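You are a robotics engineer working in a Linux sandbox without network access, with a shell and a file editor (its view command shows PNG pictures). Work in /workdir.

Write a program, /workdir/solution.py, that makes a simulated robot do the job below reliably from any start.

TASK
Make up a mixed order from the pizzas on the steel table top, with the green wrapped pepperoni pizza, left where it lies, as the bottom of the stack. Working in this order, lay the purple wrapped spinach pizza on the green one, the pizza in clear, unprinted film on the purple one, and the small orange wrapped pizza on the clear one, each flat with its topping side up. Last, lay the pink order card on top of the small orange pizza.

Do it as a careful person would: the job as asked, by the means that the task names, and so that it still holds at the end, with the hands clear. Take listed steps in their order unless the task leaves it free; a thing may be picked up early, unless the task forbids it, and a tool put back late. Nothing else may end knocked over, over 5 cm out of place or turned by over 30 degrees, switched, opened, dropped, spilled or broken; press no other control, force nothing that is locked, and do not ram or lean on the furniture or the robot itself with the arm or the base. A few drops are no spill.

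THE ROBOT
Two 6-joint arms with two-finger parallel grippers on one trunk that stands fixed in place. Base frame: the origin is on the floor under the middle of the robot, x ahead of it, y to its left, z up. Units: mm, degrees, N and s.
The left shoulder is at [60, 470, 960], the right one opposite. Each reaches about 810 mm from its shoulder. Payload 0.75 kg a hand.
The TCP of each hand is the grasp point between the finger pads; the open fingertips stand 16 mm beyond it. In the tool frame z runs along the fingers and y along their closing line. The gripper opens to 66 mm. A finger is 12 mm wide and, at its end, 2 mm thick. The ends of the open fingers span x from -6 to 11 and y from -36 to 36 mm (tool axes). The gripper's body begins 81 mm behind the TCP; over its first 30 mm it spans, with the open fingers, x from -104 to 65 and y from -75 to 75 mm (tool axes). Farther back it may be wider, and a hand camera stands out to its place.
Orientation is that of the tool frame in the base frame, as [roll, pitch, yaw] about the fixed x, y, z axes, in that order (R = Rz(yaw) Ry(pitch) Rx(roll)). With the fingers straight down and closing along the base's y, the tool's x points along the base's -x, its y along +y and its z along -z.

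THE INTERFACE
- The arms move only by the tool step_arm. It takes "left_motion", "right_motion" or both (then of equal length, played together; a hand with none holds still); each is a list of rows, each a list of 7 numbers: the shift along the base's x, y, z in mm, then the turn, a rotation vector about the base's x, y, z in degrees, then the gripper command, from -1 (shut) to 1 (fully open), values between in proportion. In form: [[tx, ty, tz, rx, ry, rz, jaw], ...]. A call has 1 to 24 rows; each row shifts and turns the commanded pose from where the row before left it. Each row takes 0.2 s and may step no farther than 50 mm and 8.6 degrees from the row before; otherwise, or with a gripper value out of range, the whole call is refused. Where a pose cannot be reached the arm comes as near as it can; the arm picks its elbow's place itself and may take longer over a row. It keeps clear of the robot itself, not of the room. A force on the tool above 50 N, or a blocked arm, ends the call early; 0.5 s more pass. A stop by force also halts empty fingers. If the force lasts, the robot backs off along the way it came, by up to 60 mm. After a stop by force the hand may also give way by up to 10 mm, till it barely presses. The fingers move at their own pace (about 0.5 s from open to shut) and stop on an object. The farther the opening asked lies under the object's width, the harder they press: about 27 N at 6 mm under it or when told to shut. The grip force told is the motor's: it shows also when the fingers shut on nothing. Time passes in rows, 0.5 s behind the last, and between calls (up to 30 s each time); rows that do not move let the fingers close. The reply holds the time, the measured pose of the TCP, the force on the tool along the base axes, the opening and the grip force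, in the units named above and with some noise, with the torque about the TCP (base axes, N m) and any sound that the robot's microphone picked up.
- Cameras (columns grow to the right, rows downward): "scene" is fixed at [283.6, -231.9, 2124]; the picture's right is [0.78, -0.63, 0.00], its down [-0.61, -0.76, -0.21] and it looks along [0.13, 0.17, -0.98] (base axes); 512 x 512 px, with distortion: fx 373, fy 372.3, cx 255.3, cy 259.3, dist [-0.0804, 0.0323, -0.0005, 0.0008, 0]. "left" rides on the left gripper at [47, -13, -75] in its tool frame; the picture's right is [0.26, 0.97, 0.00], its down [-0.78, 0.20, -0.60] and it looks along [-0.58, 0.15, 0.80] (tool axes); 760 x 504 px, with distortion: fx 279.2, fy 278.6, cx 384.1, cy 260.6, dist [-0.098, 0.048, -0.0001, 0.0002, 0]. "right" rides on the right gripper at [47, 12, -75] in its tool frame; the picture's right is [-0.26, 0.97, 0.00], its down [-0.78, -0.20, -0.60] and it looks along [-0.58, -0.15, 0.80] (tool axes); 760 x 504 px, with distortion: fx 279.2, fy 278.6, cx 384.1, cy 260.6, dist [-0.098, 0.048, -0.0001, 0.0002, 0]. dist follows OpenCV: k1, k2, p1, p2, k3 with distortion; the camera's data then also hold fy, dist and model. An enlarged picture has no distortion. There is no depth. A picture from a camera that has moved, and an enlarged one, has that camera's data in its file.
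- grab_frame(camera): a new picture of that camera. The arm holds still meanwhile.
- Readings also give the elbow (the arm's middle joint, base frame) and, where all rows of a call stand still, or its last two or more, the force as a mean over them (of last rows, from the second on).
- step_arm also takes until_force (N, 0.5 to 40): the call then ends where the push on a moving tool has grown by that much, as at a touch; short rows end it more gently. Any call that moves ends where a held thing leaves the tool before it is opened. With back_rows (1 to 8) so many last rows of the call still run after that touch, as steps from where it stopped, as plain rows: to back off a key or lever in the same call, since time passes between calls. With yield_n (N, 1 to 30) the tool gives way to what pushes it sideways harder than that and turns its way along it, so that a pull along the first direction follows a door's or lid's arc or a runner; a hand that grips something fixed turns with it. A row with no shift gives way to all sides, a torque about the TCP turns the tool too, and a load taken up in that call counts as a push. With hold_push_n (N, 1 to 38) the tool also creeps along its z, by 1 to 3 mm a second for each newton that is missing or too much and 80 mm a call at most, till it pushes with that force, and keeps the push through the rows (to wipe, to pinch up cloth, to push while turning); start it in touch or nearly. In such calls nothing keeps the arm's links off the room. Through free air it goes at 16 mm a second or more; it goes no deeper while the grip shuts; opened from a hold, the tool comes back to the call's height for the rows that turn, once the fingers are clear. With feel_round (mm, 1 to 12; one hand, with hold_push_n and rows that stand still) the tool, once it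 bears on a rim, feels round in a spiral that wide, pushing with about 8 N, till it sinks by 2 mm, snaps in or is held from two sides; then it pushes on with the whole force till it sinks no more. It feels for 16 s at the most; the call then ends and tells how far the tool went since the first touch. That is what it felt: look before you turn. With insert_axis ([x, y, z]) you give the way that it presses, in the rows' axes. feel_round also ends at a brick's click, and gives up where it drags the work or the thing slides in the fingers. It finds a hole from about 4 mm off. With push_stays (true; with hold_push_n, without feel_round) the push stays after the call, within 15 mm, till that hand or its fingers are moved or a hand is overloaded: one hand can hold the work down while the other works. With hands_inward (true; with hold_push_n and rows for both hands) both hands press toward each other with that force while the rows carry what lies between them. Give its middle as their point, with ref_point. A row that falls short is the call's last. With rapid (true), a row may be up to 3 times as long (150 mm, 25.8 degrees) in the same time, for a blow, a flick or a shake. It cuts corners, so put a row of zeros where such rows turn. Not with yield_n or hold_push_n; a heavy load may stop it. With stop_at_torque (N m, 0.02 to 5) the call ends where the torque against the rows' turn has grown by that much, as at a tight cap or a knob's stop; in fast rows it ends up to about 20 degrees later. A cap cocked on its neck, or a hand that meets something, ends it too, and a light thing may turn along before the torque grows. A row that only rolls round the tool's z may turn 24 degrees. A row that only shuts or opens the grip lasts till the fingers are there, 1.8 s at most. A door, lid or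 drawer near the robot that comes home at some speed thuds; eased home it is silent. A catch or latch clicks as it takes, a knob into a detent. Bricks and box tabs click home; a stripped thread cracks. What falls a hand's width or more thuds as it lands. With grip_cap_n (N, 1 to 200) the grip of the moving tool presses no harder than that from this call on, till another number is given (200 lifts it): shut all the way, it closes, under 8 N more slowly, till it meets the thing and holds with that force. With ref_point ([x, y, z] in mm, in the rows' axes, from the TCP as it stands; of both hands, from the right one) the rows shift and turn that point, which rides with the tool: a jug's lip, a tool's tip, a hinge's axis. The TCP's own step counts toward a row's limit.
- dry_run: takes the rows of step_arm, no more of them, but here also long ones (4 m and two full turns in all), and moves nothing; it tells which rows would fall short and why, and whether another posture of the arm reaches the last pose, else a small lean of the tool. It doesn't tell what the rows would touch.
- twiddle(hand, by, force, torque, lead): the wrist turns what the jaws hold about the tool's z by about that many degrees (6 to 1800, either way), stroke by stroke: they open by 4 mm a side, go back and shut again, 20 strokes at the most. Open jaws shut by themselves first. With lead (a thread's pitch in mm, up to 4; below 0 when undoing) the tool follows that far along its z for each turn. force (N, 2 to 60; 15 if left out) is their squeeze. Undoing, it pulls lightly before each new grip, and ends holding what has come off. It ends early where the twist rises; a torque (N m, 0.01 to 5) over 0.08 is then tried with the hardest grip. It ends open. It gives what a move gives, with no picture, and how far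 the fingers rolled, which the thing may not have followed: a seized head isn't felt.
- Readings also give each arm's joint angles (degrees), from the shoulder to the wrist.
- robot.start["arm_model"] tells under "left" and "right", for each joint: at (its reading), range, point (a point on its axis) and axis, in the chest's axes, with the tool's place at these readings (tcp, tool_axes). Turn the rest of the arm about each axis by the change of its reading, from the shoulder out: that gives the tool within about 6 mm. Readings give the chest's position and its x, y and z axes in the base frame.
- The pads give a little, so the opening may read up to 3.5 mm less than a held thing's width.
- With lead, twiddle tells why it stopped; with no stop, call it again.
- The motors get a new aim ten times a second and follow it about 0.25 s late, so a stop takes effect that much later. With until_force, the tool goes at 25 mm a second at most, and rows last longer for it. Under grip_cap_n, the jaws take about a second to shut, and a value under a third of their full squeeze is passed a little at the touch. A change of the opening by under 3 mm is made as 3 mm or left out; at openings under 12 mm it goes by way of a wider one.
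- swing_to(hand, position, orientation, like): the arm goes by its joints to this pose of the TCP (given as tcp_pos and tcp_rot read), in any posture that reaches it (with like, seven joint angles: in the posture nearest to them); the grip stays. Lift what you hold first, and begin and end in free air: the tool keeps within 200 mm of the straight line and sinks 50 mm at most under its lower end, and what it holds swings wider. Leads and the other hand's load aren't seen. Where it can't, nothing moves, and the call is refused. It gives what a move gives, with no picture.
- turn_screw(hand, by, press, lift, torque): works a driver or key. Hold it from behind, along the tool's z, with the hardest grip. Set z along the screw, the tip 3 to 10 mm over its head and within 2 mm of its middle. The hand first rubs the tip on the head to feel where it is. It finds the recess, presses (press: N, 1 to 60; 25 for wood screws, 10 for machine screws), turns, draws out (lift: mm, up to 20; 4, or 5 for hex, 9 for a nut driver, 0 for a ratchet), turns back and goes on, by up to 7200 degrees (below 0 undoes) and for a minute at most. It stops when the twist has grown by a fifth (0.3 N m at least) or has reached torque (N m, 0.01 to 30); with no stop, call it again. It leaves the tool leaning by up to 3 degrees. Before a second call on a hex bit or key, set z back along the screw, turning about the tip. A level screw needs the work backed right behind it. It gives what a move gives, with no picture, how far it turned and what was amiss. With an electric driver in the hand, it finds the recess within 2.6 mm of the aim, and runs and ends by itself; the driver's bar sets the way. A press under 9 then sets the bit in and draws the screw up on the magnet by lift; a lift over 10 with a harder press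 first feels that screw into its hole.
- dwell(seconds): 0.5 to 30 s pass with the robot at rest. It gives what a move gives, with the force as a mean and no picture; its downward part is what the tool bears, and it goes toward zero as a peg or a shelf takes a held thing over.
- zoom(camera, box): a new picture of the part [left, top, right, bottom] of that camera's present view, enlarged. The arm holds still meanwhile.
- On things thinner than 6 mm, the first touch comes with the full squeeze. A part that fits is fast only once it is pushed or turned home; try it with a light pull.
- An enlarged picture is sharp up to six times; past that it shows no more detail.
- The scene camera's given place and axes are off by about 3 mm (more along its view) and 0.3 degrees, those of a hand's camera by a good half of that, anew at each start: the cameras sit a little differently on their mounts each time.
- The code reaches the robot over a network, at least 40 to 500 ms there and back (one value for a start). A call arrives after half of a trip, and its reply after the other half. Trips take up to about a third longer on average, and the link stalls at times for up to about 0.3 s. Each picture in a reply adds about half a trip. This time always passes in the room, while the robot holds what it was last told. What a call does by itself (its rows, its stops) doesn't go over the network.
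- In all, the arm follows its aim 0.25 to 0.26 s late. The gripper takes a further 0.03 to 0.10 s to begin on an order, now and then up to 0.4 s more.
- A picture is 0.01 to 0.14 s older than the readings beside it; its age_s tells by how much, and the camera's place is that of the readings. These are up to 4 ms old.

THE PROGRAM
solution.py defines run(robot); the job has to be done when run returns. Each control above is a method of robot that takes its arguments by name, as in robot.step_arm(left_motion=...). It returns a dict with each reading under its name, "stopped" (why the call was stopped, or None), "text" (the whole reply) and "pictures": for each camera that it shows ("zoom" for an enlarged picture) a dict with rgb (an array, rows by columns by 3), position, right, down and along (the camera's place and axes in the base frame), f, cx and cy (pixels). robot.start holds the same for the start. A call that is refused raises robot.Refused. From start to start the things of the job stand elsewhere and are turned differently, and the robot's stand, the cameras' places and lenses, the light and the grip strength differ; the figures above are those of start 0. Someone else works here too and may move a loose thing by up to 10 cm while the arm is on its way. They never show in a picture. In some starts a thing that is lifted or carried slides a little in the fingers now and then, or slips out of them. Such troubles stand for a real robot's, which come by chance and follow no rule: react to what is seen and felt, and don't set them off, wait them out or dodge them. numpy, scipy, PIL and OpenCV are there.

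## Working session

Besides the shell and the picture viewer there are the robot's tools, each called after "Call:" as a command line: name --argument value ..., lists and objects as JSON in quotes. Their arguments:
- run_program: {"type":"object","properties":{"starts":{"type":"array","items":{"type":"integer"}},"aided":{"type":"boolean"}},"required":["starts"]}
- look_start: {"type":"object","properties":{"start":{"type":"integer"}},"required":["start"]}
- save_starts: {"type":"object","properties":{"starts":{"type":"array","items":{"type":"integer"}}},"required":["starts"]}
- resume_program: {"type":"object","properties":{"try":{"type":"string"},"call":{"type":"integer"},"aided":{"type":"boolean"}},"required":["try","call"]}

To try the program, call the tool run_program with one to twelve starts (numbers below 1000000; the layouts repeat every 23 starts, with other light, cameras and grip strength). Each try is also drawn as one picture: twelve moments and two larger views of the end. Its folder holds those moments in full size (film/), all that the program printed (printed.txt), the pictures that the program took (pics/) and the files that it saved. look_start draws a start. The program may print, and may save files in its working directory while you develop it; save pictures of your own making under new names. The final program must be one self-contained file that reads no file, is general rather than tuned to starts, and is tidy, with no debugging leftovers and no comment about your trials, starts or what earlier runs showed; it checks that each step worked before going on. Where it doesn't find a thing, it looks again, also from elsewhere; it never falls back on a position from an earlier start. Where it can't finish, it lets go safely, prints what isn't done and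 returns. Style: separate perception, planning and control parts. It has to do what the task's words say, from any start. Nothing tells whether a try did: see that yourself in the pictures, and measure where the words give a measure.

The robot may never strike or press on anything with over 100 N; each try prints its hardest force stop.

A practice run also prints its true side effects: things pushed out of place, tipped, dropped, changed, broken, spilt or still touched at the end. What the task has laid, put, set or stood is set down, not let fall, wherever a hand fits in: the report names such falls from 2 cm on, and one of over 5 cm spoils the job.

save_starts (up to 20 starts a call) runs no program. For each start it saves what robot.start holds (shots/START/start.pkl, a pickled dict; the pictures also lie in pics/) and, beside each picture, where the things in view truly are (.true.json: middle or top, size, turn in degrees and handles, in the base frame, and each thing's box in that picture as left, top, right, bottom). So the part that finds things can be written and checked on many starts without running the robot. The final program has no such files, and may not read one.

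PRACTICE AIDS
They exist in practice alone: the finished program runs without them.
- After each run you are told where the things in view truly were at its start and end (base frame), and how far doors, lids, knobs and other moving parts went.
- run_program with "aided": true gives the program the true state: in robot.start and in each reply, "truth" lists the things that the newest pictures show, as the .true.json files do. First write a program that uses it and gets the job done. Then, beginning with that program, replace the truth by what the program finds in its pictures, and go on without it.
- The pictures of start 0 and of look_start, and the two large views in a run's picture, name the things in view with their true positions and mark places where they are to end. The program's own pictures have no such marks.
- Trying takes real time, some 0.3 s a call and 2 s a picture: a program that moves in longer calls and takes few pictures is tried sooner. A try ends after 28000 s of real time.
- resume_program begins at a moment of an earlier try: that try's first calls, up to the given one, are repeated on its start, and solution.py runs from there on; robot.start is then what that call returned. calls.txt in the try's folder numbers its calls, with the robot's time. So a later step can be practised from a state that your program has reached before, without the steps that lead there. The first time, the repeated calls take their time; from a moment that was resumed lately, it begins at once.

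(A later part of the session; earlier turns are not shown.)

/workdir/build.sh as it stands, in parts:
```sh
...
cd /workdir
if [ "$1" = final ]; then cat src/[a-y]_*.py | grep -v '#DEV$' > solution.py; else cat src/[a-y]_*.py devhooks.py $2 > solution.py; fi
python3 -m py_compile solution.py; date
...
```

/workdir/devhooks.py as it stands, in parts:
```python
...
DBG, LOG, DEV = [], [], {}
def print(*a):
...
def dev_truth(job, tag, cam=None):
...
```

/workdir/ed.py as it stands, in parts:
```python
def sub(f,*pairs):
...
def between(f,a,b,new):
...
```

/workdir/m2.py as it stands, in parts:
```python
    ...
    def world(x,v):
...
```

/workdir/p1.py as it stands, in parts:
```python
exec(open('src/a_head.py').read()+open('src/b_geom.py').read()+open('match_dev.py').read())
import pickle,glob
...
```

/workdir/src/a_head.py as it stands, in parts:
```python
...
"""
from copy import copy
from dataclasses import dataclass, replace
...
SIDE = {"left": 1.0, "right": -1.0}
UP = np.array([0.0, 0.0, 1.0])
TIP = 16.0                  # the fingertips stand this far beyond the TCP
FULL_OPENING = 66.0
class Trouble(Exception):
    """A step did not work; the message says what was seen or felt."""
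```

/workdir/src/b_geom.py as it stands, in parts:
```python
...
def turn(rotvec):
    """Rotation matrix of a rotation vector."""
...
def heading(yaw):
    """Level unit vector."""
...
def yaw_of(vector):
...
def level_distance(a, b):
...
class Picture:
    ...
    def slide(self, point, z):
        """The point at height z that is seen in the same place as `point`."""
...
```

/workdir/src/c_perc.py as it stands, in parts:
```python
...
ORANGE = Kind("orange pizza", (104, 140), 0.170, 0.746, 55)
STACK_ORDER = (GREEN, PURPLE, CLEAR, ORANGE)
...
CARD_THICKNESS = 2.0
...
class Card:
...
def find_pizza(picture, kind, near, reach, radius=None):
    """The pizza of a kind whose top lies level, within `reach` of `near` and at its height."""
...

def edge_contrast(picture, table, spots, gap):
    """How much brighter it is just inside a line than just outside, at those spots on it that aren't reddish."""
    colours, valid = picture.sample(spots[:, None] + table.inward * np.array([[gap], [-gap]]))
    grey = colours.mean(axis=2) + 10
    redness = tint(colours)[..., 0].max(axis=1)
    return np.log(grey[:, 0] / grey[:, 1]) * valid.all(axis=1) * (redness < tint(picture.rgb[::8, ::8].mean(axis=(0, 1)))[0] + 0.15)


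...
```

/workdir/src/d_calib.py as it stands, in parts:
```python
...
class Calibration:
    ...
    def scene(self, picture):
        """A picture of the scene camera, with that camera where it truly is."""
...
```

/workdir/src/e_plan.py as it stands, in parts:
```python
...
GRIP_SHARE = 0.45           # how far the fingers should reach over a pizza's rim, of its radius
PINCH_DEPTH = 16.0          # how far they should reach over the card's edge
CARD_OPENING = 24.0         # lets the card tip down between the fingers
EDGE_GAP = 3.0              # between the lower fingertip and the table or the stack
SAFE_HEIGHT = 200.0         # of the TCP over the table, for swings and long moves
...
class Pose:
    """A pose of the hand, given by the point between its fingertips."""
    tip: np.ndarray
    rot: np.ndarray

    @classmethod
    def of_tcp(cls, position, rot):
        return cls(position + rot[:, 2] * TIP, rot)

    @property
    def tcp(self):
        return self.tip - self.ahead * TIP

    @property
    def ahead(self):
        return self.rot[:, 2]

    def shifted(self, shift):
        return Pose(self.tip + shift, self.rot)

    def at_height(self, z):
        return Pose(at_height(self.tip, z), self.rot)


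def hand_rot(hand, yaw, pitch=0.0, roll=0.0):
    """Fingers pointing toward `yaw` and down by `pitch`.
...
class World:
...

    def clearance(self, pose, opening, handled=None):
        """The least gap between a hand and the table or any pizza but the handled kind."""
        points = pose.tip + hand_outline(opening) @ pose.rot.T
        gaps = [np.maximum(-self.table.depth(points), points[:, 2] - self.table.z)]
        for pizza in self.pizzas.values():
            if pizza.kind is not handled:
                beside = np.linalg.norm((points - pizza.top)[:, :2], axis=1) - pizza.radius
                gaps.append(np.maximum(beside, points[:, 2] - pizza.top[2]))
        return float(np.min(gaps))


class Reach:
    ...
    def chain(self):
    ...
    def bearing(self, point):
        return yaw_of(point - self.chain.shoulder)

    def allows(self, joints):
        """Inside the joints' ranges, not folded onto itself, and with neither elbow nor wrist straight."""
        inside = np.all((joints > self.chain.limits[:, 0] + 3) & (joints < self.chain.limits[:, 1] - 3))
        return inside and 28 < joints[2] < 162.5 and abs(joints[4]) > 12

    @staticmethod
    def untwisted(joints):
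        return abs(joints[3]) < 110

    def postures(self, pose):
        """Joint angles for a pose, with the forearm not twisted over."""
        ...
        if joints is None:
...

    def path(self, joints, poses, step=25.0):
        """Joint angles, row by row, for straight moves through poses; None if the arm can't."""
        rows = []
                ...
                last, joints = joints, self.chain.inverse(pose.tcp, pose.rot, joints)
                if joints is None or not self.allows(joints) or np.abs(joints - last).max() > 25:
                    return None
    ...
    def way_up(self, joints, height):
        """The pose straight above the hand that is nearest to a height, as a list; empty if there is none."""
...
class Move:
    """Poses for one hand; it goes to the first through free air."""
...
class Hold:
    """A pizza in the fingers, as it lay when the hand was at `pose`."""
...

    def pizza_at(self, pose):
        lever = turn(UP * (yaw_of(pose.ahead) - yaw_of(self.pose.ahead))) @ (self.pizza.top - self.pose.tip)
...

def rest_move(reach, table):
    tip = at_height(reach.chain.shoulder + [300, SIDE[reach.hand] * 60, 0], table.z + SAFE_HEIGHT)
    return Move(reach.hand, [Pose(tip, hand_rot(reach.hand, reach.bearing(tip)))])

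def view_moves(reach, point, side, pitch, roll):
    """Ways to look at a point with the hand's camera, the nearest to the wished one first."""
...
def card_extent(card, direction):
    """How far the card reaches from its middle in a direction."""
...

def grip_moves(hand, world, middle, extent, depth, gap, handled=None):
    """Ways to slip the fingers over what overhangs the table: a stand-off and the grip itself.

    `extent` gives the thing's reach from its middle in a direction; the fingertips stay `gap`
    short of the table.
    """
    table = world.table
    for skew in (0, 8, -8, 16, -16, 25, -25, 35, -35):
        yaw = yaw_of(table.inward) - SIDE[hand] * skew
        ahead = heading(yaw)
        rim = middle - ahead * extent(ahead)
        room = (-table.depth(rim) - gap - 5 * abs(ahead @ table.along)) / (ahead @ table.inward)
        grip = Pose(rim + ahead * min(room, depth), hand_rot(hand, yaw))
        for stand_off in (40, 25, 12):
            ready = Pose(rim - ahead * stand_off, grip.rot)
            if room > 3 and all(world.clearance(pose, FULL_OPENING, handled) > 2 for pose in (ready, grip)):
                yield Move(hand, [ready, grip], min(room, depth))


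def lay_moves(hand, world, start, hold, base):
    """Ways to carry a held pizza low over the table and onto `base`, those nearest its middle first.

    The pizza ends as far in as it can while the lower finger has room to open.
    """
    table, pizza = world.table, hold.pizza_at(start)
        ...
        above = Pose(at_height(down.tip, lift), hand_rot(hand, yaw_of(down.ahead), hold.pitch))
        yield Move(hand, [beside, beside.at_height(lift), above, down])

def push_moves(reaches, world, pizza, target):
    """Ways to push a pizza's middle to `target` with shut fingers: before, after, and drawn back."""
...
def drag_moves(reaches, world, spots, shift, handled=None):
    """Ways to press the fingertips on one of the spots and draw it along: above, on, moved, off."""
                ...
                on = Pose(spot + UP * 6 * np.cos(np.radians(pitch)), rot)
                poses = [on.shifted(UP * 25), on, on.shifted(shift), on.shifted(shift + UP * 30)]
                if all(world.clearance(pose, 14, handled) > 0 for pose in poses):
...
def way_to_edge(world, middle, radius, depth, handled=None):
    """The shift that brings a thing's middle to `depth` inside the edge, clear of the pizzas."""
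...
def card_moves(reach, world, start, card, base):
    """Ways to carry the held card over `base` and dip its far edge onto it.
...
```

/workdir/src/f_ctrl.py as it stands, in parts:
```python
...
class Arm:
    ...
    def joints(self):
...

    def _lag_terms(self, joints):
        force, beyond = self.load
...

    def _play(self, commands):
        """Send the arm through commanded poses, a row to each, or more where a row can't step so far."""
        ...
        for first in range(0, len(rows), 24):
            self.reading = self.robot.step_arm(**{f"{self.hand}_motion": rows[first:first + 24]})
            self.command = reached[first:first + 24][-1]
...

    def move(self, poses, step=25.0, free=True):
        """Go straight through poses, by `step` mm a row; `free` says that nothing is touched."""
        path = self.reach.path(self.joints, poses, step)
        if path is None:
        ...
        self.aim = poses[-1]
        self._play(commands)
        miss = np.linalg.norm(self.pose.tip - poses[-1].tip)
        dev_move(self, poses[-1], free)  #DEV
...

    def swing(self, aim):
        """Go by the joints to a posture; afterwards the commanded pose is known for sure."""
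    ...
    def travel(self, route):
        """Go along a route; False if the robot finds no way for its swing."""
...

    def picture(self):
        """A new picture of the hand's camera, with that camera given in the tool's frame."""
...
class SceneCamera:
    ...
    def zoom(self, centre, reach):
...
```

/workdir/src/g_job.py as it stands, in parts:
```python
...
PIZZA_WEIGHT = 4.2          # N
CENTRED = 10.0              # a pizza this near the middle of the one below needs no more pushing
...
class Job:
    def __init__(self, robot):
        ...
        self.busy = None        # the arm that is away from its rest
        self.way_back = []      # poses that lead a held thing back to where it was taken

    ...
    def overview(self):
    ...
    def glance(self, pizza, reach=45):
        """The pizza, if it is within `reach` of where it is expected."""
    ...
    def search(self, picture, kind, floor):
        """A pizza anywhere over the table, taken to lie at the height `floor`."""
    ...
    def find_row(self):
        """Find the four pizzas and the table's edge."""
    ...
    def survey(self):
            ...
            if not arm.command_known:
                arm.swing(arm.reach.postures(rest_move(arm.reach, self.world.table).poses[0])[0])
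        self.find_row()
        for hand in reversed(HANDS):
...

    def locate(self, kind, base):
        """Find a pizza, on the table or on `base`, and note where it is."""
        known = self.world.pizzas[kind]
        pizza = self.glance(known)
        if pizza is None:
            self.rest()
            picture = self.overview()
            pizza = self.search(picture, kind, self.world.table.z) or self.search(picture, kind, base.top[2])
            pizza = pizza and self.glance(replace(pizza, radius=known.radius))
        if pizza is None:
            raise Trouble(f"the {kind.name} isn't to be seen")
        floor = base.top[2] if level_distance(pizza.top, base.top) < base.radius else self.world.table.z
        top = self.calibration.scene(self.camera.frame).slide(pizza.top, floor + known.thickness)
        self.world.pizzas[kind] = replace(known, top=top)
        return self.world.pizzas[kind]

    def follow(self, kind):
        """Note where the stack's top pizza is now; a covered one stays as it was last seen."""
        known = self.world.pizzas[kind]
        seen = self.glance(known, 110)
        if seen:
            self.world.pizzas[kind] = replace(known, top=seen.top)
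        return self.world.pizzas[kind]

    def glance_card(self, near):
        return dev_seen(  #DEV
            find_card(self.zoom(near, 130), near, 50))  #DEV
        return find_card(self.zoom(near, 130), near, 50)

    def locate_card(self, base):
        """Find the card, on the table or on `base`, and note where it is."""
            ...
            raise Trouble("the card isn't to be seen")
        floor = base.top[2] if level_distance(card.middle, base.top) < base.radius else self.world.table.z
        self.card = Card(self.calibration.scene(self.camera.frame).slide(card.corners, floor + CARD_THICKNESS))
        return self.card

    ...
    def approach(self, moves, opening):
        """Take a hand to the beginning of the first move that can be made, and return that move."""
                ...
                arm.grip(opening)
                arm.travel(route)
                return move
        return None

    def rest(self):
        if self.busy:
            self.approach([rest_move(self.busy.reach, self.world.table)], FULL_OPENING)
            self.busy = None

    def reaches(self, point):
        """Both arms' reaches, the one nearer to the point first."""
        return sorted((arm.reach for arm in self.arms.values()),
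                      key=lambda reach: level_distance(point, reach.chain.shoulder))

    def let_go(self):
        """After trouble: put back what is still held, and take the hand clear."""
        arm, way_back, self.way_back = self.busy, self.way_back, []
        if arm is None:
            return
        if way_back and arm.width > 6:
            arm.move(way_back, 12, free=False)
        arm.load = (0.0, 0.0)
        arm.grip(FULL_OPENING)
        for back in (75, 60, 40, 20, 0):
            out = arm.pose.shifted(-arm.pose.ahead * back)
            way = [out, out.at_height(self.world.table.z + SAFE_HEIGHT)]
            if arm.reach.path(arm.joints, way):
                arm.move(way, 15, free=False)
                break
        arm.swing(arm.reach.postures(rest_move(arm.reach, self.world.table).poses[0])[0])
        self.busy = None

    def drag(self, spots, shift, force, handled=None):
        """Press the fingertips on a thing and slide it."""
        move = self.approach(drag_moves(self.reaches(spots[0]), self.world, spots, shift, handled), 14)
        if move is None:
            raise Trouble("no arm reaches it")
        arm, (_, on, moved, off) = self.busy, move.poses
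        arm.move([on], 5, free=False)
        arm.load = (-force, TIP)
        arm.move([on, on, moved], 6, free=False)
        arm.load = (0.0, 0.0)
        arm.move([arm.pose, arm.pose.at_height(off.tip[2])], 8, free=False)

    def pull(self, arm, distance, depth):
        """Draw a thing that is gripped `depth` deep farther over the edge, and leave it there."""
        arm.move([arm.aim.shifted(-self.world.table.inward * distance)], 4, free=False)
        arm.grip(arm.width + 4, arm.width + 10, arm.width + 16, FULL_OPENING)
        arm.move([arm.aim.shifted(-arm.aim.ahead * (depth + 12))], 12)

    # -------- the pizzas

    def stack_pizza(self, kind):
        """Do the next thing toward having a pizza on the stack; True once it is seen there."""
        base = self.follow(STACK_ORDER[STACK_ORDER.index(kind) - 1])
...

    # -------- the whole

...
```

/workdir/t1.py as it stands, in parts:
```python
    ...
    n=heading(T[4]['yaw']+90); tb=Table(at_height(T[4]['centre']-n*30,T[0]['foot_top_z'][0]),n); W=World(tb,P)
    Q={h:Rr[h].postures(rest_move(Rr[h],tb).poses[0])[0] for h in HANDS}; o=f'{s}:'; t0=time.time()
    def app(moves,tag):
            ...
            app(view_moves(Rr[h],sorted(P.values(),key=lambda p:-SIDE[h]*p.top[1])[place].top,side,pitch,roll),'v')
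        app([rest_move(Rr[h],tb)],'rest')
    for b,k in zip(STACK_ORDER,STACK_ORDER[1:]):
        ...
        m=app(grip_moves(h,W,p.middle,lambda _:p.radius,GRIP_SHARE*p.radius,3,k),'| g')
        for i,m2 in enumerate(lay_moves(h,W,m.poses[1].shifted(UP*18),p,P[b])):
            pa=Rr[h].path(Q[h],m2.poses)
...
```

View /workdir/start0/pics/000_scene.png

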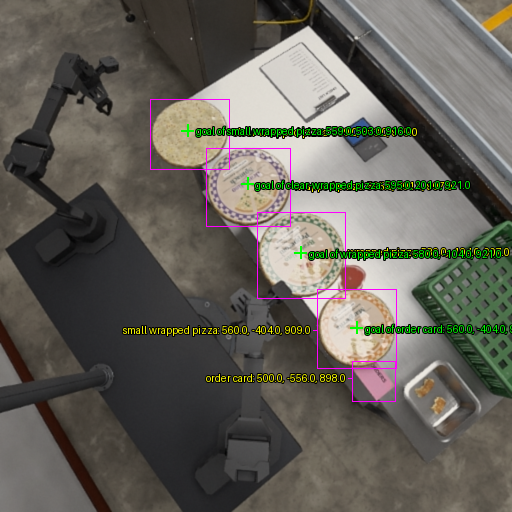

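```bash
cd /workdir && python3 - <<'E'
from ed import *
between('e_plan.py','    def allows(self, joints):','    @staticmethod\n    def untwisted','''    def allows(self, joints, margin=2.0):
        """Inside the joints' ranges, not folded onto itself, and with neither elbow nor wrist straight."""
        low, high = self.chain.limits.T
        return min(*(joints - low - 1), *(high - joints - 1),
                   joints[2] - 26, 164 - joints[2], abs(joints[4]) - 10) > margin

''')
sub('e_plan.py',
'def path(self, joints, poses, step=25.0):','def path(self, joints, poses, step=25.0, margin=2.0):',
'not self.allows(joints) or','not self.allows(joints, margin) or',
'[300, SIDE[reach.hand] * 60, 0]','[320, SIDE[reach.hand] * 60, 0]',
'''    def clearance(self, pose''','''    def floor(self, point, base):
        """The height at which a thing lies whose middle is over a point: on `base` or on the table."""
        return base.top[2] if level_distance(point, base.top) < base.radius else self.table.z

    def clearance(self, pose''')
between('e_plan.py','def grip_moves(','def lay_moves(','''def grip_moves(hand, world, middle, extent, depth, gap, handled=None):
    """Ways to slip the fingers `depth` deep over what overhangs the table: a stand-off and the grip.

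    `extent` gives the thing's reach from its middle in a direction; the fingertips stay `gap`
    short of the table.  Where it overhangs too little for that depth, two more poses draw it
    farther out and take the opened fingers off it.
    """
    table = world.table
    for skew in (0, 8, -8, 16, -16, 25, -25, 35, -35, 50, -50):
        yaw = yaw_of(table.inward) - SIDE[hand] * skew
        ahead = heading(yaw)
        rim = middle - ahead * extent(ahead)
        room = min(depth, (-table.depth(rim) - gap - 5 * abs(ahead @ table.along)) / (ahead @ table.inward))
        poses = [Pose(rim + ahead * room, hand_rot(hand, yaw))]
        if room < 0.94 * depth - 2:
            poses.append(poses[0].shifted(-table.inward * (depth - room + 2)))
            poses.append(poses[1].shifted(-ahead * (room + 12)))
        for stand_off in (40, 25, 12):
            ready = Pose(rim - ahead * stand_off, poses[0].rot)
            if room > 3 and all(world.clearance(pose, FULL_OPENING, handled) > 2 for pose in (ready, poses[0])):
                yield Move(hand, [ready] + poses, room)


''')
sub('f_ctrl.py',
'path = self.reach.path(self.joints, poses, step)','path = self.reach.path(self.joints, poses, step, 0.0)',
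'''    def _lag_terms(self''','''    @property
    def holding(self):
        return self.opening == 0 and self.width > 0.5

    def _lag_terms(self''',
'''    def _play(self, commands):''','''    def _play(self, commands, **options):''',
'rows[first:first + 24]})','rows[first:first + 24]}, **options)',
'''    def move(self, poses, step=25.0, free=True):''','''    def move(self, poses, step=25.0, free=True, **options):''',
'''        self._play(commands)
''','''        self._play(commands, **options)
''',
'''    def swing(self, aim):''','''    def press_along(self, goal, force):
        """Bear down with a force and slide to `goal`; the robot shifts the commanded pose for that."""
        self.command_known = False
        self.move([self.aim] * 8 + [goal], 6, free=False, hold_push_n=force, insert_axis=[0, 0, -1])

    def swing(self, aim):''',
'''    def picture(self):''','''    def release(self):
        """Open by steps, so that the lower finger lets the thing down gently."""
        self.load = (0.0, 0.0)
        self.grip(*np.minimum(self.width + np.array([4, 10, 16, FULL_OPENING]), FULL_OPENING))

    def picture(self):''')
sub('c_perc.py','def edge_contrast(','''def find_leaning(picture, pizza, base):
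    """The pizza, if it leans on the rim of `base`."""
    for yaw in yaw_of(pizza.top - base.top) + np.array([0, 30, -30, 60, -60]):
        hinge = base.top + heading(yaw) * base.radius + UP * pizza.thickness
        for tilt in (5, 10, 15, 20, 25):
            lean = turn(np.cross(UP, heading(yaw)) * tilt)
            levelled = replace(picture, position=hinge + (picture.position - hinge) @ lean, axes=lean.T @ picture.axes)
            seen = find_pizza(levelled, pizza.kind, hinge + heading(yaw) * pizza.radius / 2, pizza.radius, pizza.radius)
            if seen:
                return replace(pizza, top=hinge + lean @ (seen.top - hinge))
    return None


def edge_contrast(''')
between('g_job.py','    def locate(self, kind, base):','    def glance_card','''    def locate(self, kind, base):
        """Find a pizza on the table, on `base` or leaning on it, and note where it is."""
        known = self.world.pizzas[kind]
        pizza = self.glance(known)
        if pizza is None:
            self.rest()
            picture = self.overview()
            pizza = self.search(picture, kind, self.world.table.z) or self.search(picture, kind, base.top[2])
            pizza = self.glance(replace(pizza, radius=known.radius) if pizza else known, 110)
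        if pizza:
            height = self.world.floor(pizza.top, base) + known.thickness
            pizza = replace(known, top=self.calibration.scene(self.camera.frame).slide(pizza.top, height))
        else:
            pizza = find_leaning(self.zoom(base.top, base.radius + 2 * known.radius), known, base)
        if pizza is None:
            raise Trouble(f"the {kind.name} isn't to be seen")
        self.world.pizzas[kind] = pizza
        return pizza

    def follow(self, kind):
        """Note where the stack's top pizza is now; a covered one stays as it was last seen."""
        known = self.world.pizzas[kind]
        covered = any(other.top[2] > known.top[2] and level_distance(other.top, known.top) < known.radius
                      for other in self.world.pizzas.values())
        seen = not covered and self.glance(known, 110)
        if seen:
            self.world.pizzas[kind] = replace(known, top=seen.top)
        return self.world.pizzas[kind]

''')
sub('g_job.py',
'''        floor = base.top[2] if level_distance(card.middle, base.top) < base.radius else self.world.table.z
        self.card = Card(self.calibration.scene(self.camera.frame).slide(card.corners, floor + CARD_THICKNESS))
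''','''        height = self.world.floor(card.middle, base) + CARD_THICKNESS
        self.card = Card(self.calibration.scene(self.camera.frame).slide(card.corners, height))
''',
'''                arm.travel(route)
                return move
''','''                if arm.travel(route):
                    return move
''',
'''                arm.swing(arm.reach.postures(rest_move(arm.reach, self.world.table).poses[0])[0])
        self.find_row()''','''                arm.swing(rest_posture(arm.reach, self.world.table))
        self.find_row()''',
'''        self.way_back = []      # poses that lead a held thing back to where it was taken''',
'''        self.way_down = []      # poses that lead a held thing back onto the table''')
between('e_plan.py','def rest_move(','def view_moves','''def rest_posture(reach, table):
    """Joint angles that keep an arm high and out of the scene camera's view of the table."""
    tip = at_height(reach.chain.shoulder + [320, SIDE[reach.hand] * 60, 0], table.z + SAFE_HEIGHT)
    return reach.postures(Pose(tip, hand_rot(reach.hand, reach.bearing(tip))))[0]


''')
between('g_job.py','    def rest(self):','    def reaches(self','''    def rest(self):
        """Take the hand that is at work up and back to its rest."""
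        arm, table = self.busy, self.world.table
        if arm is None:
            return
        posture = rest_posture(arm.reach, table)
        if not (arm.command_known and self.approach([Move(arm.hand, [arm.reach.pose(posture)])], FULL_OPENING)):
            for pose in arm.reach.way_up(arm.joints, table.z + SAFE_HEIGHT):
                arm.move([pose], free=False)
            arm.swing(posture)
        self.busy = None

''')
between('g_job.py','    def let_go(self):','    # -------- the whole','''    def let_go(self):
        """After trouble: set down what is still held, and take the hand clear."""
        arm, way_down, self.way_down = self.busy, self.way_down, []
        if arm is None:
            return
        if arm.holding and way_down:
            with suppress(Trouble):
                arm.move(way_down, 10, free=False)
        arm.load = (0.0, 0.0)
        if arm.holding:
            arm.release()
        rise = UP * 20 * (arm.opening == 0)     # open fingers may still have one under the thing
        for back in (85, 70, 55, 40, 20):
            way = [arm.pose.shifted(rise), arm.pose.shifted(rise - arm.pose.ahead * back)]
            if arm.reach.path(arm.joints, way):
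                arm.move(way, 15, free=False)
                break
        self.rest()

    def drag(self, spots, shift, force, handled=None):
        """Press the fingertips on a thing and slide it."""
        move = self.approach(drag_moves(self.reaches(spots[0]), self.world, spots, shift, handled), 14)
        if move is None:
            raise Trouble("no arm reaches it")
        arm, (_, on, moved, off) = self.busy, move.poses
        arm.move([on], 5, free=False)
        arm.press_along(moved, force)
        dev_truth(self, 'dragged %s %s' % (shift, arm.reading[arm.hand + '_wrist_force']))  #DEV
        arm.move([off], 8, free=False)
        self.rest()

    def pull(self, pulled, clear):
        """Draw the gripped thing farther over the edge, and leave it there."""
        self.busy.move([pulled], 4, free=False)
        self.busy.release()
        self.busy.move([clear], 12)

    # -------- the pizzas

    def sound_top(self, kind):
        """The stack's top pizza; None if it has been moved, and is being put right first."""
        top, place = self.follow(kind), STACK_ORDER.index(kind)
        if place and level_distance(top.top, self.world.pizzas[STACK_ORDER[place - 1]].top) > 3 * CENTRED:
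            self.stack_pizza(kind)
            return None
        return top

    def stack_pizza(self, kind):
        """Do the next thing toward having a pizza on the stack; True once it is seen there."""
        base = self.sound_top(STACK_ORDER[STACK_ORDER.index(kind) - 1])
        if base is None:
            return False
        dev_sabotage(self, 'before', kind)  #DEV
        pizza = self.locate(kind, base)
        off_middle = level_distance(pizza.top, base.top)
        print('== pizza', kind.name, 'off %.0f overhang %.0f' % (off_middle, pizza.radius - self.world.table.depth(pizza.top)))  #DEV
        if off_middle < CENTRED:
            return True
        if off_middle < base.radius:
            return not self.push(pizza, base.top) and off_middle < 2.5 * CENTRED
        if off_middle < base.radius + pizza.radius - 15:
            low = replace(pizza, top=at_height(pizza.top, self.world.table.z + pizza.thickness))
            self.push(low, base.top + (pizza.top - base.top) / off_middle * (base.radius - 35))
        elif self.take_pizza(pizza):
            self.lay_pizza(pizza, base)
        return False

    def push(self, pizza, target):
        """Push a pizza by its rim till its middle is over `target`; False if no arm can."""
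        reaches = sorted(self.reaches(pizza.top), key=lambda reach: self.arms[reach.hand] is not self.busy)
        move = self.approach(push_moves(reaches, self.world, pizza, target), 0)
        if move is None:
            return False
        self.busy.move(move.poses[1:2], 5, free=False)
        self.world.pizzas[pizza.kind] = replace(pizza, top=at_height(target, pizza.top[2]))
        self.busy.move(move.poses[2:], 12)
        return True

    def take_pizza(self, pizza):
        """Clamp a pizza's rim; False if it had moved, or first had to come farther over the edge."""
        wanted = GRIP_SHARE * pizza.radius
        move = self.approach((move for reach in self.reaches(pizza.top)
                              for move in grip_moves(reach.hand, self.world, pizza.middle + UP * 5,
                                                     lambda _: pizza.radius, wanted, EDGE_GAP, pizza.kind)
                              if move.depth > 14), FULL_OPENING)
        if move is None:
            shift = way_to_edge(self.world, pizza.top, pizza.radius, pizza.radius - wanted - EDGE_GAP, pizza.kind)
            self.drag([pizza.top + heading(yaw_of(shift)) * (pizza.radius - wanted - 25)], shift, 12, pizza.kind)
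            return False
        arm, (_, grip, *pull) = self.busy, move.poses
        seen = self.glance(pizza)
        if seen is None or level_distance(seen.top, pizza.top) > 5:
            return False
        arm.move([grip], 8, free=False)
        arm.grip(pizza.thickness + 8, pizza.thickness + 2, 0)
        dev_truth(self, 'gripped depth %.0f width %.1f of %.1f force %.1f' % (move.depth, arm.width, pizza.thickness, arm.reading[arm.hand + '_grip_force']))  #DEV
        if abs(arm.width - pizza.thickness) > 7:
            raise Trouble(f"the fingers closed to {arm.width:.0f} mm, not on the {pizza.kind.name}")
        if pull:
            self.pull(*pull)
        return not pull

    def check_hold(self, hold, width):
        """The hold on a pizza as it is seen and felt now; `width` was the opening before the lift."""
        arm = self.busy
        expected = hold.pizza_at(arm.pose)
        seen = self.glance(expected, 70)
        print('held: width %.1f -> %.1f' % (width, arm.width), seen and (seen.top - expected.top) @ arm.pose.rot)  #DEV
        if not arm.holding:
            raise Trouble(f"the {expected.kind.name} has slipped out of the fingers")
        return Hold(replace(expected, top=(seen or expected).top), arm.pose, arm.width - width)

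    def plan_lay(self, hold, base):
        arm = self.busy
        for move in lay_moves(arm.hand, self.world, arm.aim, hold, base):
            if arm.reach.path(arm.joints, move.poses):
                return move.poses
        raise Trouble("the stack is out of the arm's reach")

    def lay_pizza(self, pizza, base):
        """Carry the clamped pizza low along the table's edge, then over the stack, and set it down."""
        arm = self.busy
        hold, width, grip = Hold(pizza, arm.pose), arm.width, arm.aim
        arm.load, self.way_down = (PIZZA_WEIGHT, pizza.radius - hold.depth + TIP), [grip]
        arm.move([Pose(grip.tip + UP * 15, hand_rot(arm.hand, yaw_of(grip.ahead), hold.pitch))], 5, free=False)
        hold = self.check_hold(hold, width)
        beside = self.plan_lay(hold, base)[0]
        if hold.firm and level_distance(beside.tip, grip.tip) > 20:
            dev_sabotage(self, 'low', pizza.kind, beside)  #DEV
            arm.move([beside], 20)
            self.way_down = [Pose(at_height(beside.tip, grip.tip[2]), grip.rot)]
            hold = self.check_hold(hold, width)
        if not hold.firm:
            raise Trouble(f"the {pizza.kind.name} has slid in the fingers")
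        base = self.follow(base.kind)
        beside, raised, above, _ = self.plan_lay(hold, base)
        self.way_down[:0] = [raised, beside]
        dev_sabotage(self, 'high', pizza.kind, raised, above)  #DEV
        arm.move([beside, raised, above], 15)
        hold = self.check_hold(hold, width)
        above, down = self.plan_lay(hold, base)[2:]
        arm.move([above, down], 4, free=False)
        dev_truth(self, 'down')  #DEV
        self.way_down = []
        arm.release()
        self.world.pizzas[pizza.kind] = hold.pizza_at(down)
        arm.move([down.shifted(-down.ahead * (hold.depth + 18))], 10, free=False)

    # -------- the card

    def place_card(self):
        """Do the next thing toward having the card on the stack; True once it is seen there."""
        base = self.sound_top(ORANGE)
        if base is None:
            return False
        dev_sabotage(self, 'before', None)  #DEV
        card = self.locate_card(base)
        off_middle = level_distance(card.middle, base.top)
        print('== card off %.0f overhang %.1f' % (off_middle, -self.world.table.depth(card.corners).min()))  #DEV
        if off_middle < 0.5 * base.radius:
            return True
        if off_middle < base.radius:
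            shift = at_height(base.top - card.middle, 0)
            self.drag([card.middle + shift / off_middle * 20], shift, 3)
        elif self.take_card(card):
            self.lay_card(card, base)
        return False

    def take_card(self, card):
        """Pinch the card's edge; False if it had moved, or first had to come farther over the edge."""
        table = self.world.table
        move = self.approach((move for reach in self.reaches(card.middle)
                              for move in grip_moves(reach.hand, self.world, card.middle + UP * 2,
                                                     lambda way: card_extent(card, way), PINCH_DEPTH, 1.0)
                              if move.depth > 5), FULL_OPENING)
        if move is None:
            depth = card_extent(card, table.inward) - PINCH_DEPTH - EDGE_GAP
            self.drag([card.middle + table.inward * 8], way_to_edge(self.world, card.middle, 75, depth), 4)
            return False
        arm, (_, pinch, *pull) = self.busy, move.poses
        seen = self.glance_card(card.middle)
        if seen is None or level_distance(seen.middle, card.middle) > 4:
            return False
        arm.move([pinch], 6, free=False)
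        arm.grip(0)
        dev_truth(self, 'pinched depth %.0f width %.1f' % (move.depth, arm.width))  #DEV
        if pull:
            self.pull(*pull)
        return not pull

    def lay_card(self, card, base):
        arm = self.busy
        shift = heading(yaw_of(base.top - card.middle)) * 40 + self.world.table.inward * 15 + UP * 15
        self.way_down = [arm.aim.shifted(shift), arm.aim.shifted(UP * 8), arm.aim]
        arm.move(self.way_down[1::-1], 6, free=False)
        seen = self.glance_card(card.middle + shift)
        if seen is None or level_distance(seen.middle, card.middle) < 12:
            raise Trouble("the card didn't come along with the hand")
        move = next((move for move in card_moves(arm.reach, self.world, arm.pose, seen, base)
                     if arm.reach.path(arm.joints, move.poses)), None)
        if move is None:
            raise Trouble("the stack's top is out of the arm's reach")
        *carry, dip, down, out, up = move.poses
        self.way_down[:0] = carry[-2::-1]
        dev_sabotage(self, 'high', None, *carry[-2:])  #DEV
        arm.move(carry, 18)
        arm.move([dip], 5, free=False)
        dev_truth(self, 'dip')  #DEV
        self.way_down, self.card = [], None
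        arm.grip(CARD_OPENING)
        arm.move([down], 4, free=False)
        dev_truth(self, 'down')  #DEV
        arm.move([out, up], 6, free=False)

''')
sub('e_plan.py','''    def pizza_at(self, pose):''','''    @property
    def firm(self):
        return self.gape < 3.5 and self.depth > 0.6 * GRIP_SHARE * self.pizza.radius

    def pizza_at(self, pose):''',
'''        yield Move(hand, [beside, beside.at_height(lift), above, down])''',
'''        raised = Pose(at_height(beside.tip, lift), hand_rot(hand, yaw_of(start.ahead), hold.pitch))
        yield Move(hand, [beside, raised, above, down])''',
'on.shifted(shift + UP * 30)]','on.shifted(shift + UP * 60)]')
sub('a_head.py','from copy import copy','from contextlib import suppress\nfrom copy import copy')
open('devhooks.py','a').write('''
def dev_sabotage(job, when, kind, *poses):
    pass
''')
E
sed -i 's/Rr\[h\].postures(rest_move(Rr\[h\],tb).poses\[0\])\[0\]/rest_posture(Rr[h],tb)/; s/\[rest_move(Rr\[h\],tb)\]/[Move(h,[Rr[h].pose(rest_posture(Rr[h],tb))])]/; s/shifted(UP\*18),p,P/shifted(UP*18),Hold(p,m.poses[1]),P/' t1.py; ./build.sh; python3 t1.py
```

```text
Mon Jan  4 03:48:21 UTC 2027
0: vl0 vl0 vl0 vl0S vl0S vl0 restl0 vr0 vr0S vr0S vr0S vr0S vr2 restr0 | gl0 lay0 -23 pushl0 | gl3S lay0 -23 pushl0 | gr2 lay0 17 pushr0 restr0 | dragr0S gr1S card 0 [ 46.  20.  78. 143. -46. -36.] 1s
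1: vl0 vl0 vl0 vl0S vl0S vl2 restl0 vr0 vr0 vr0 vr0S vr0S vr2 restr0 | gl0 lay0 -18 pushl0 | gl5 lay0 -18 pushl0 | gr0 lay0 22 pushr0 restr0 | dragr0S gr0S card 0 [ 39.  25.  72. 144. -48. -39.] 1s
2: vl0 vl0 vl0 vl0S vl0S vl0 restl0 vr0 vr0S vr0S vr0S vr0S vr2 restr0 | gl0 lay0 -24 pushl0 | gl0 lay0 -24 pushl0 | gr0 lay0 16 pushr0 restr0 | dragr0S gr0S card 0 [ 45.  24.  75. 143. -46. -37.] 1s
5: vl0 vl0S vl0S vl0S vl0S vl0 restl0S vr0 vr0S vr0S vr0S vr0S vr4 restr0 | gl0 lay0 -16 pushl0 | gl1 lay0 -16 pushl0 | gr0 lay0 24 pushr0 restr0 | dragr1S gr0S card 2 [ 43.  36.  49. 159. -51. -61.] 1s
6: vl0 vl0 vl0 vl0S vl0S vl0 restl0 vr0 vr0S vr0S vr0S vr0S vr2 restr0 | gl0 lay0 -24 pushl0 | gl2 lay0 -24 pushl0 | gr2 lay0 16 pushr0 restr0 | dragr0S gr0S card 0 [ 44.  21.  78. 142. -46. -36.] 1s
7: vl0 vl0 vl0 vl0S vl0S vl2 restl0 vr0 vr0S vr0S vr0S vr0S vr9 restr0 | gl0 lay0 -21 pushl0 | gl0 lay0 -21 pushl0 | gr0 lay0 19 pushr0 restr0 | dragr1S gr0S card 6 [ 38.  38.  50. 158. -49. -59.] 1s
8: vl0 vl0 vl0 vl0S vl0S vl0 restl0 vr0 vr0S vr0S vr0S vr0S vr0 restr0 | gl0 lay0 -19 pushl0 | gl7 lay0 -19 pushl0 | gr0 lay0 21 pushr0 restr0 | dragr0S gr0S card 0 [ 40.  24.  74. 144. -47. -38.] 1s
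9: vl0 vl0S vl0S vl0S vl0S vl0 restl0S vr0 vr0S vr0S vr0S vr0S vr4 restr0 | gl0 lay0 -26 pushl0 | gl0 lay0 -26 pushl0 | gr0 lay0 14 pushr0 restr0 | dragr0S gr0S card 0 [ 43.  41.  43. 150. -57. -48.] 1s
12: vl0 vl0 vl0 vl0S vl0S vl0 restl0 vr0 vr0S vr0S vr0S vr0S vr0 restr0 | gl0 lay0 -20 pushl0 | gl1 lay0 -20 pushl0 | gr0 lay0 20 pushr0 restr0 | dragr0S gr0S card 0 [ 44.  21.  78. 142. -46. -36.] 1s
13: vl0 vl0 vl0 vl0S vl0S vl2 restl0 vr0 vr0 vr0 vr0S vr0S vr0 restr0 | gl0 lay0 -18 pushl0 | gl1 lay0 -18 pushl0 | gr0 lay0 22 pushr0 restr0 | dragr1S gr0S card 0 [ 38.  26.  72. 144. -47. -38.] 1s
14: vl0 vl0S vl0S vl0S vl0S vl0 restl0S vr0 vr0S vr0S vr0S vr0S vr2 restr0 | gl0 lay0 -25 pushl0 | gl0 lay0 -25 pushl0 | gr1 lay0 15 pushr0 restr0 | dragr0S gr0S card 0 [ 41.  21.  76. 143. -47. -37.] 1s
15: vl0 vl0 vl0 vl0S vl0S vl0 restl0 vr0 vr0S vr0S vr0S vr0S vr4 restr0 | gl0 lay0 -17 pushl0 | gl1 lay0 -17 pushl0 | gr0 lay0 23 pushr0 restr0 | dragr0S gr0S card 0 [ 47.  35.  54. 148. -53. -45.] 1s
16: vl0 vl0S vl0S vl0S vl0S vl0 restl0S vr0 vr0S vr0S vr0S vr0S vr4 restr0 | gl0 lay0 -21 pushl0 | gl0 lay0 -21 pushl0 | gr0 lay0 19 pushr0 restr0 | dragr0S gr0S card 2 [ 42.  40.  45. 159. -51. -61.] 1s
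18: vl0S vl0S vl0S vl0S vl0S vl0 restl0S vr0 vr0S vr0S vr0S vr0S vr4 restr0 | gl0 lay0 -17 pushl0 | gl3S lay0 -17 pushl0 | gr0 lay0 23 pushr0 restr0 | dragr0S gr0S card 0 [ 47.  36.  50. 149. -56. -47.] 1s
19: vl0 vl0S vl0S vl0S vl0S vl2 restl0 vr0 vr0S vr0S vr0S vr0S vr0 restr0S | gl0 lay0 -20 pushl0 | gl9S lay0 -20 pushl0 | gr2 lay0 20 pushr0 restr0 | dragr0S gr0S card 0 [ 40.  21.  75. 144. -48. -39.] 1s
```

Call:
run_program --starts '[23,13,15,18,19,28,37,39,47,54,76,101]' --aided true

```text
start 23: the program ran to its end; ended at 297 s after 252 calls; force stops 0; side effects: none; picture: runs/012_start23/film.png
truly, at the start (base frame, mm): wrapped pizza middle [595.0, 200.0, 907.0], turned 177.0 degrees; wrapped pizza middle [580.0, -104.0, 907.0], turned 177.0 degrees; clear-wrapped pizza middle [559.0, 502.0, 905.0], turned 177.0 degrees; small wrapped pizza middle [560.0, -404.0, 909.0], turned 177.0 degrees; order card middle [500.0, -556.0, 898.0], turned -93.0 degrees
truly, at the end (base frame, mm): wrapped pizza middle [582.0, -104.0, 929.0], turned 156.0 degrees; wrapped pizza middle [580.0, -104.0, 907.0], turned 177.0 degrees; clear-wrapped pizza middle [581.0, -103.0, 948.0], turned 166.0 degrees; small wrapped pizza middle [581.0, -105.0, 967.0], turned -161.0 degrees; order card middle [586.0, -102.0, 979.0], turned -80.0 degrees; piece of crust middle [604.0, -687.0, 907.0]; scrap tub middle [602.0, -721.0, 937.0], turned -93.0 degrees; piece of crust middle [601.0, -754.0, 906.0]

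start 13: the program ran to its end; ended at 335 s after 254 calls; force stops 1, the hardest at 70 N; side effects: order card is still touched; picture: runs/012_start13/film.png
truly, at the start (base frame, mm): wrapped pizza middle [632.0, 116.0, 903.0], turned -178.0 degrees; wrapped pizza middle [646.0, -167.0, 903.0], turned -178.0 degrees; clear-wrapped pizza middle [575.0, 439.0, 901.0], turned -178.0 degrees; small wrapped pizza middle [643.0, -456.0, 904.0], turned -178.0 degrees; order card middle [610.0, -620.0, 895.0], turned -88.0 degrees
truly, at the end (base frame, mm): wrapped pizza middle [644.0, -168.0, 923.0], turned 157.0 degrees; wrapped pizza middle [646.0, -167.0, 903.0], turned -178.0 degrees; clear-wrapped pizza middle [643.0, -168.0, 940.0], turned 163.0 degrees; small wrapped pizza middle [643.0, -166.0, 958.0], turned -158.0 degrees; order card middle [601.0, -623.0, 895.0], turned -88.0 degrees; piece of crust middle [724.0, -742.0, 903.0]; scrap tub middle [726.0, -775.0, 933.0], turned -88.0 degrees; piece of crust middle [728.0, -809.0, 903.0]
Trouble: the card didn't come along with the hand
Stopped, as the right arm stopped: stopped in row 1 (right hand): the force on the tool passed its limit at 70 N (the readings are from after the stop); the commanded pose is now the measured one. Not done: lay the order card on the orange pizza.

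start 15: the program ran to its end; ended at 344 s after 272 calls; force stops 0; side effects: none; picture: runs/012_start15/film.png
truly, at the start (base frame, mm): wrapped pizza middle [597.0, 253.0, 911.0], turned -177.0 degrees; wrapped pizza middle [614.0, -40.0, 911.0], turned -86.0 degrees; clear-wrapped pizza middle [604.0, 587.0, 909.0], turned 113.0 degrees; small wrapped pizza middle [613.0, -319.0, 912.0], turned -177.0 degrees; order card middle [581.0, -484.0, 903.0], turned -87.0 degrees
truly, at the end (base frame, mm): wrapped pizza middle [611.0, -39.0, 931.0], turned 163.0 degrees; wrapped pizza middle [614.0, -40.0, 911.0], turned -86.0 degrees; clear-wrapped pizza middle [609.0, -35.0, 948.0], turned 93.0 degrees; small wrapped pizza middle [607.0, -37.0, 966.0], turned -162.0 degrees; order card middle [617.0, -35.0, 977.0], turned -77.0 degrees; piece of crust middle [697.0, -604.0, 911.0]; scrap tub middle [699.0, -638.0, 941.0], turned -87.0 degrees; piece of crust middle [701.0, -671.0, 911.0]

start 18: the program ran to its end; ended at 336 s after 258 calls; force stops 0; side effects: none; picture: runs/012_start18/film.png
truly, at the start (base frame, mm): wrapped pizza middle [601.0, 258.0, 919.0], turned -177.0 degrees; wrapped pizza middle [617.0, -41.0, 919.0], turned -177.0 degrees; clear-wrapped pizza middle [523.0, 606.0, 916.0], turned 60.0 degrees; small wrapped pizza middle [626.0, -346.0, 920.0], turned -177.0 degrees; order card middle [581.0, -504.0, 910.0], turned -87.0 degrees
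truly, at the end (base frame, mm): wrapped pizza middle [614.0, -40.0, 941.0], turned 167.0 degrees; wrapped pizza middle [617.0, -41.0, 919.0], turned -177.0 degrees; clear-wrapped pizza middle [610.0, -39.0, 960.0], turned 48.0 degrees; small wrapped pizza middle [609.0, -41.0, 979.0], turned -158.0 degrees; order card middle [615.0, -38.0, 992.0], turned -77.0 degrees; piece of crust middle [697.0, -624.0, 918.0]; scrap tub middle [699.0, -658.0, 948.0], turned -87.0 degrees; piece of crust middle [701.0, -691.0, 918.0]

start 19: the program ran to its end; ended at 404 s after 327 calls; force stops 0; side effects: none; picture: runs/012_start19/film.png
truly, at the start (base frame, mm): wrapped pizza middle [622.0, 141.0, 920.0], turned -89.0 degrees; wrapped pizza middle [620.0, -161.0, 920.0], turned 90.0 degrees; clear-wrapped pizza middle [532.0, 486.0, 917.0], turned -16.0 degrees; small wrapped pizza middle [594.0, -475.0, 921.0], turned -180.0 degrees; order card middle [542.0, -630.0, 911.0], turned -90.0 degrees
truly, at the end (base frame, mm): wrapped pizza middle [620.0, -161.0, 942.0], turned -108.0 degrees; wrapped pizza middle [620.0, -161.0, 920.0], turned 90.0 degrees; clear-wrapped pizza middle [618.0, -159.0, 961.0], turned -21.0 degrees; small wrapped pizza middle [616.0, -160.0, 981.0], turned -158.0 degrees; order card middle [620.0, -158.0, 993.0], turned -86.0 degrees; piece of crust middle [653.0, -756.0, 919.0]; scrap tub middle [654.0, -789.0, 949.0], turned -90.0 degrees
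Trouble: the stack's top is out of the arm's reach
Trouble: the right arm can't go that way

start 28: the program ran to its end; ended at 333 s after 267 calls; force stops 0; side effects: none; picture: runs/012_start28/film.png
truly, at the start (base frame, mm): wrapped pizza middle [617.0, 259.0, 919.0], turned -176.0 degrees; wrapped pizza middle [638.0, -40.0, 919.0], turned -176.0 degrees; clear-wrapped pizza middle [596.0, 582.0, 917.0], turned 2.0 degrees; small wrapped pizza middle [653.0, -345.0, 920.0], turned -176.0 degrees; order card middle [610.0, -503.0, 910.0], turned -86.0 degrees
truly, at the end (base frame, mm): wrapped pizza middle [638.0, -41.0, 941.0], turned 168.0 degrees; wrapped pizza middle [638.0, -40.0, 919.0], turned -176.0 degrees; clear-wrapped pizza middle [642.0, -38.0, 960.0], turned -16.0 degrees; small wrapped pizza middle [640.0, -38.0, 979.0], turned -157.0 degrees; order card middle [642.0, -33.0, 992.0], turned -70.0 degrees; piece of crust middle [729.0, -621.0, 918.0]; scrap tub middle [731.0, -655.0, 948.0], turned -86.0 degrees; piece of crust middle [734.0, -688.0, 918.0]

start 37: the program ran to its end; ended at 347 s after 270 calls; force stops 0; side effects: none; picture: runs/012_start37/film.png
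truly, at the start (base frame, mm): wrapped pizza middle [651.0, 182.0, 915.0], turned -100.0 degrees; wrapped pizza middle [613.0, -146.0, 915.0], turned 175.0 degrees; clear-wrapped pizza middle [689.0, 462.0, 913.0], turned -167.0 degrees; small wrapped pizza middle [572.0, -432.0, 916.0], turned 175.0 degrees; order card middle [517.0, -591.0, 907.0], turned -95.0 degrees
truly, at the end (base frame, mm): wrapped pizza middle [612.0, -147.0, 935.0], turned -121.0 degrees; wrapped pizza middle [613.0, -146.0, 915.0], turned 175.0 degrees; clear-wrapped pizza middle [608.0, -144.0, 952.0], turned 174.0 degrees; small wrapped pizza middle [607.0, -143.0, 969.0], turned -165.0 degrees; order card middle [612.0, -141.0, 980.0], turned -85.0 degrees; piece of crust middle [615.0, -726.0, 915.0]; scrap tub middle [612.0, -760.0, 945.0], turned -95.0 degrees; piece of crust middle [610.0, -793.0, 915.0]

start 39: the program ran to its end; ended at 441 s after 297 calls; force stops 2, the hardest at 50 N; side effects: none; picture: runs/012_start39/film.png
truly, at the start (base frame, mm): wrapped pizza middle [657.0, 239.0, 919.0], turned 179.0 degrees; wrapped pizza middle [649.0, -36.0, 919.0], turned 179.0 degrees; clear-wrapped pizza middle [665.0, 575.0, 916.0], turned 93.0 degrees; small wrapped pizza middle [633.0, -334.0, 920.0], turned 179.0 degrees; order card middle [590.0, -495.0, 911.0], turned -91.0 degrees
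truly, at the end (base frame, mm): wrapped pizza middle [650.0, -34.0, 938.0], turned 161.0 degrees; wrapped pizza middle [649.0, -36.0, 919.0], turned 179.0 degrees; clear-wrapped pizza middle [650.0, -30.0, 955.0], turned 75.0 degrees; small wrapped pizza middle [648.0, -32.0, 972.0], turned -161.0 degrees; order card middle [632.0, -36.0, 983.0], turned -83.0 degrees; piece of crust middle [697.0, -624.0, 919.0]; scrap tub middle [697.0, -657.0, 949.0], turned -91.0 degrees; piece of crust middle [697.0, -690.0, 918.0]
! swing refused [ 23.5  -1.3 124.3  66.9 -59.3  -9.5] [ 51.4  16.3  76.9 -59.   66.7 131. ]
Trouble: the right arm stopped: stopped in row 11 (right hand): the force on the tool passed its limit at 50 N (the readings are from after the stop); the commanded pose is now the measured one

start 47: the program ran to its end; ended at 315 s after 256 calls; force stops 0; side effects: none; picture: runs/012_start47/film.png
truly, at the start (base frame, mm): wrapped pizza middle [636.0, 156.0, 904.0], turned -178.0 degrees; wrapped pizza middle [635.0, -154.0, 904.0], turned -178.0 degrees; clear-wrapped pizza middle [553.0, 537.0, 902.0], turned -54.0 degrees; small wrapped pizza middle [633.0, -449.0, 906.0], turned -178.0 degrees; order card middle [581.0, -615.0, 895.0], turned -88.0 degrees
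truly, at the end (base frame, mm): wrapped pizza middle [632.0, -152.0, 927.0], turned 160.0 degrees; wrapped pizza middle [636.0, -154.0, 904.0], turned -178.0 degrees; clear-wrapped pizza middle [629.0, -150.0, 946.0], turned -49.0 degrees; small wrapped pizza middle [629.0, -151.0, 966.0], turned -157.0 degrees; order card middle [632.0, -149.0, 978.0], turned -86.0 degrees; piece of crust middle [701.0, -728.0, 903.0]; scrap tub middle [702.0, -762.0, 933.0], turned -88.0 degrees
! swing refused [  34.5   -3.7  108.7  -65.5   54.6 -149.6] [ 38.1  -7.6 131.2  75.7 -65.2 -14.8]

start 54: the program ran to its end; ended at 372 s after 281 calls; force stops 1, the hardest at 66 N; side effects: order card is still touched; picture: runs/012_start54/film.png
truly, at the start (base frame, mm): wrapped pizza middle [621.0, 159.0, 905.0], turned -179.0 degrees; wrapped pizza middle [625.0, -146.0, 905.0], turned -179.0 degrees; clear-wrapped pizza middle [566.0, 458.0, 903.0], turned -179.0 degrees; small wrapped pizza middle [624.0, -446.0, 907.0], turned -179.0 degrees; order card middle [573.0, -602.0, 896.0], turned -89.0 degrees
truly, at the end (base frame, mm): wrapped pizza middle [624.0, -147.0, 927.0], turned 162.0 degrees; wrapped pizza middle [625.0, -146.0, 905.0], turned -179.0 degrees; clear-wrapped pizza middle [622.0, -147.0, 946.0], turned 160.0 degrees; small wrapped pizza middle [623.0, -147.0, 964.0], turned -161.0 degrees; order card middle [567.0, -603.0, 897.0], turned -88.0 degrees; piece of crust middle [685.0, -727.0, 905.0]; scrap tub middle [685.0, -760.0, 935.0], turned -89.0 degrees; piece of crust middle [686.0, -794.0, 904.0]
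Trouble: the card didn't come along with the hand
Stopped, as the right arm stopped: stopped in row 1 (right hand): the force on the tool passed its limit at 66 N (the readings are from after the stop); the commanded pose is now the measured one. Not done: lay the order card on the orange pizza.

start 76: the program ran to its end; ended at 399 s after 256 calls; force stops 0; side effects: none; picture: runs/012_start76/film.png
truly, at the start (base frame, mm): wrapped pizza middle [716.0, 224.0, 902.0], turned 179.0 degrees; wrapped pizza middle [697.0, -86.0, 902.0], turned 179.0 degrees; clear-wrapped pizza middle [652.0, 526.0, 899.0], turned 179.0 degrees; small wrapped pizza middle [677.0, -380.0, 903.0], turned 179.0 degrees; order card middle [620.0, -534.0, 893.0], turned -91.0 degrees
truly, at the end (base frame, mm): wrapped pizza middle [699.0, -87.0, 924.0], turned 161.0 degrees; wrapped pizza middle [699.0, -86.0, 902.0], turned 179.0 degrees; clear-wrapped pizza middle [699.0, -84.0, 944.0], turned 168.0 degrees; small wrapped pizza middle [696.0, -84.0, 963.0], turned -160.0 degrees; order card middle [661.0, -87.0, 975.0], turned -81.0 degrees; piece of crust middle [728.0, -663.0, 901.0]; scrap tub middle [727.0, -696.0, 931.0], turned -91.0 degrees; piece of crust middle [727.0, -730.0, 901.0]
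! swing refused [ 19.9 -16.1 133.   29.7 -24.1  63.9] [  37.3    2.8   99.   -66.4   54.3 -152.6]

start 101: the program ran to its end; ended at 315 s after 267 calls; force stops 0; side effects: none; picture: runs/012_start101/film.png
truly, at the start (base frame, mm): wrapped pizza middle [685.0, 213.0, 912.0], turned 174.0 degrees; wrapped pizza middle [659.0, -69.0, 912.0], turned 174.0 degrees; clear-wrapped pizza middle [724.0, 520.0, 909.0], turned 170.0 degrees; small wrapped pizza middle [615.0, -355.0, 913.0], turned 174.0 degrees; order card middle [559.0, -513.0, 903.0], turned -96.0 degrees
truly, at the end (base frame, mm): wrapped pizza middle [661.0, -70.0, 931.0], turned 153.0 degrees; wrapped pizza middle [659.0, -69.0, 912.0], turned 174.0 degrees; clear-wrapped pizza middle [657.0, -69.0, 949.0], turned 150.0 degrees; small wrapped pizza middle [655.0, -68.0, 966.0], turned -167.0 degrees; order card middle [662.0, -67.0, 977.0], turned -80.0 degrees; scrap tub middle [653.0, -683.0, 942.0], turned -96.0 degrees; piece of crust middle [655.0, -649.0, 912.0]; piece of crust middle [649.0, -716.0, 911.0]
```

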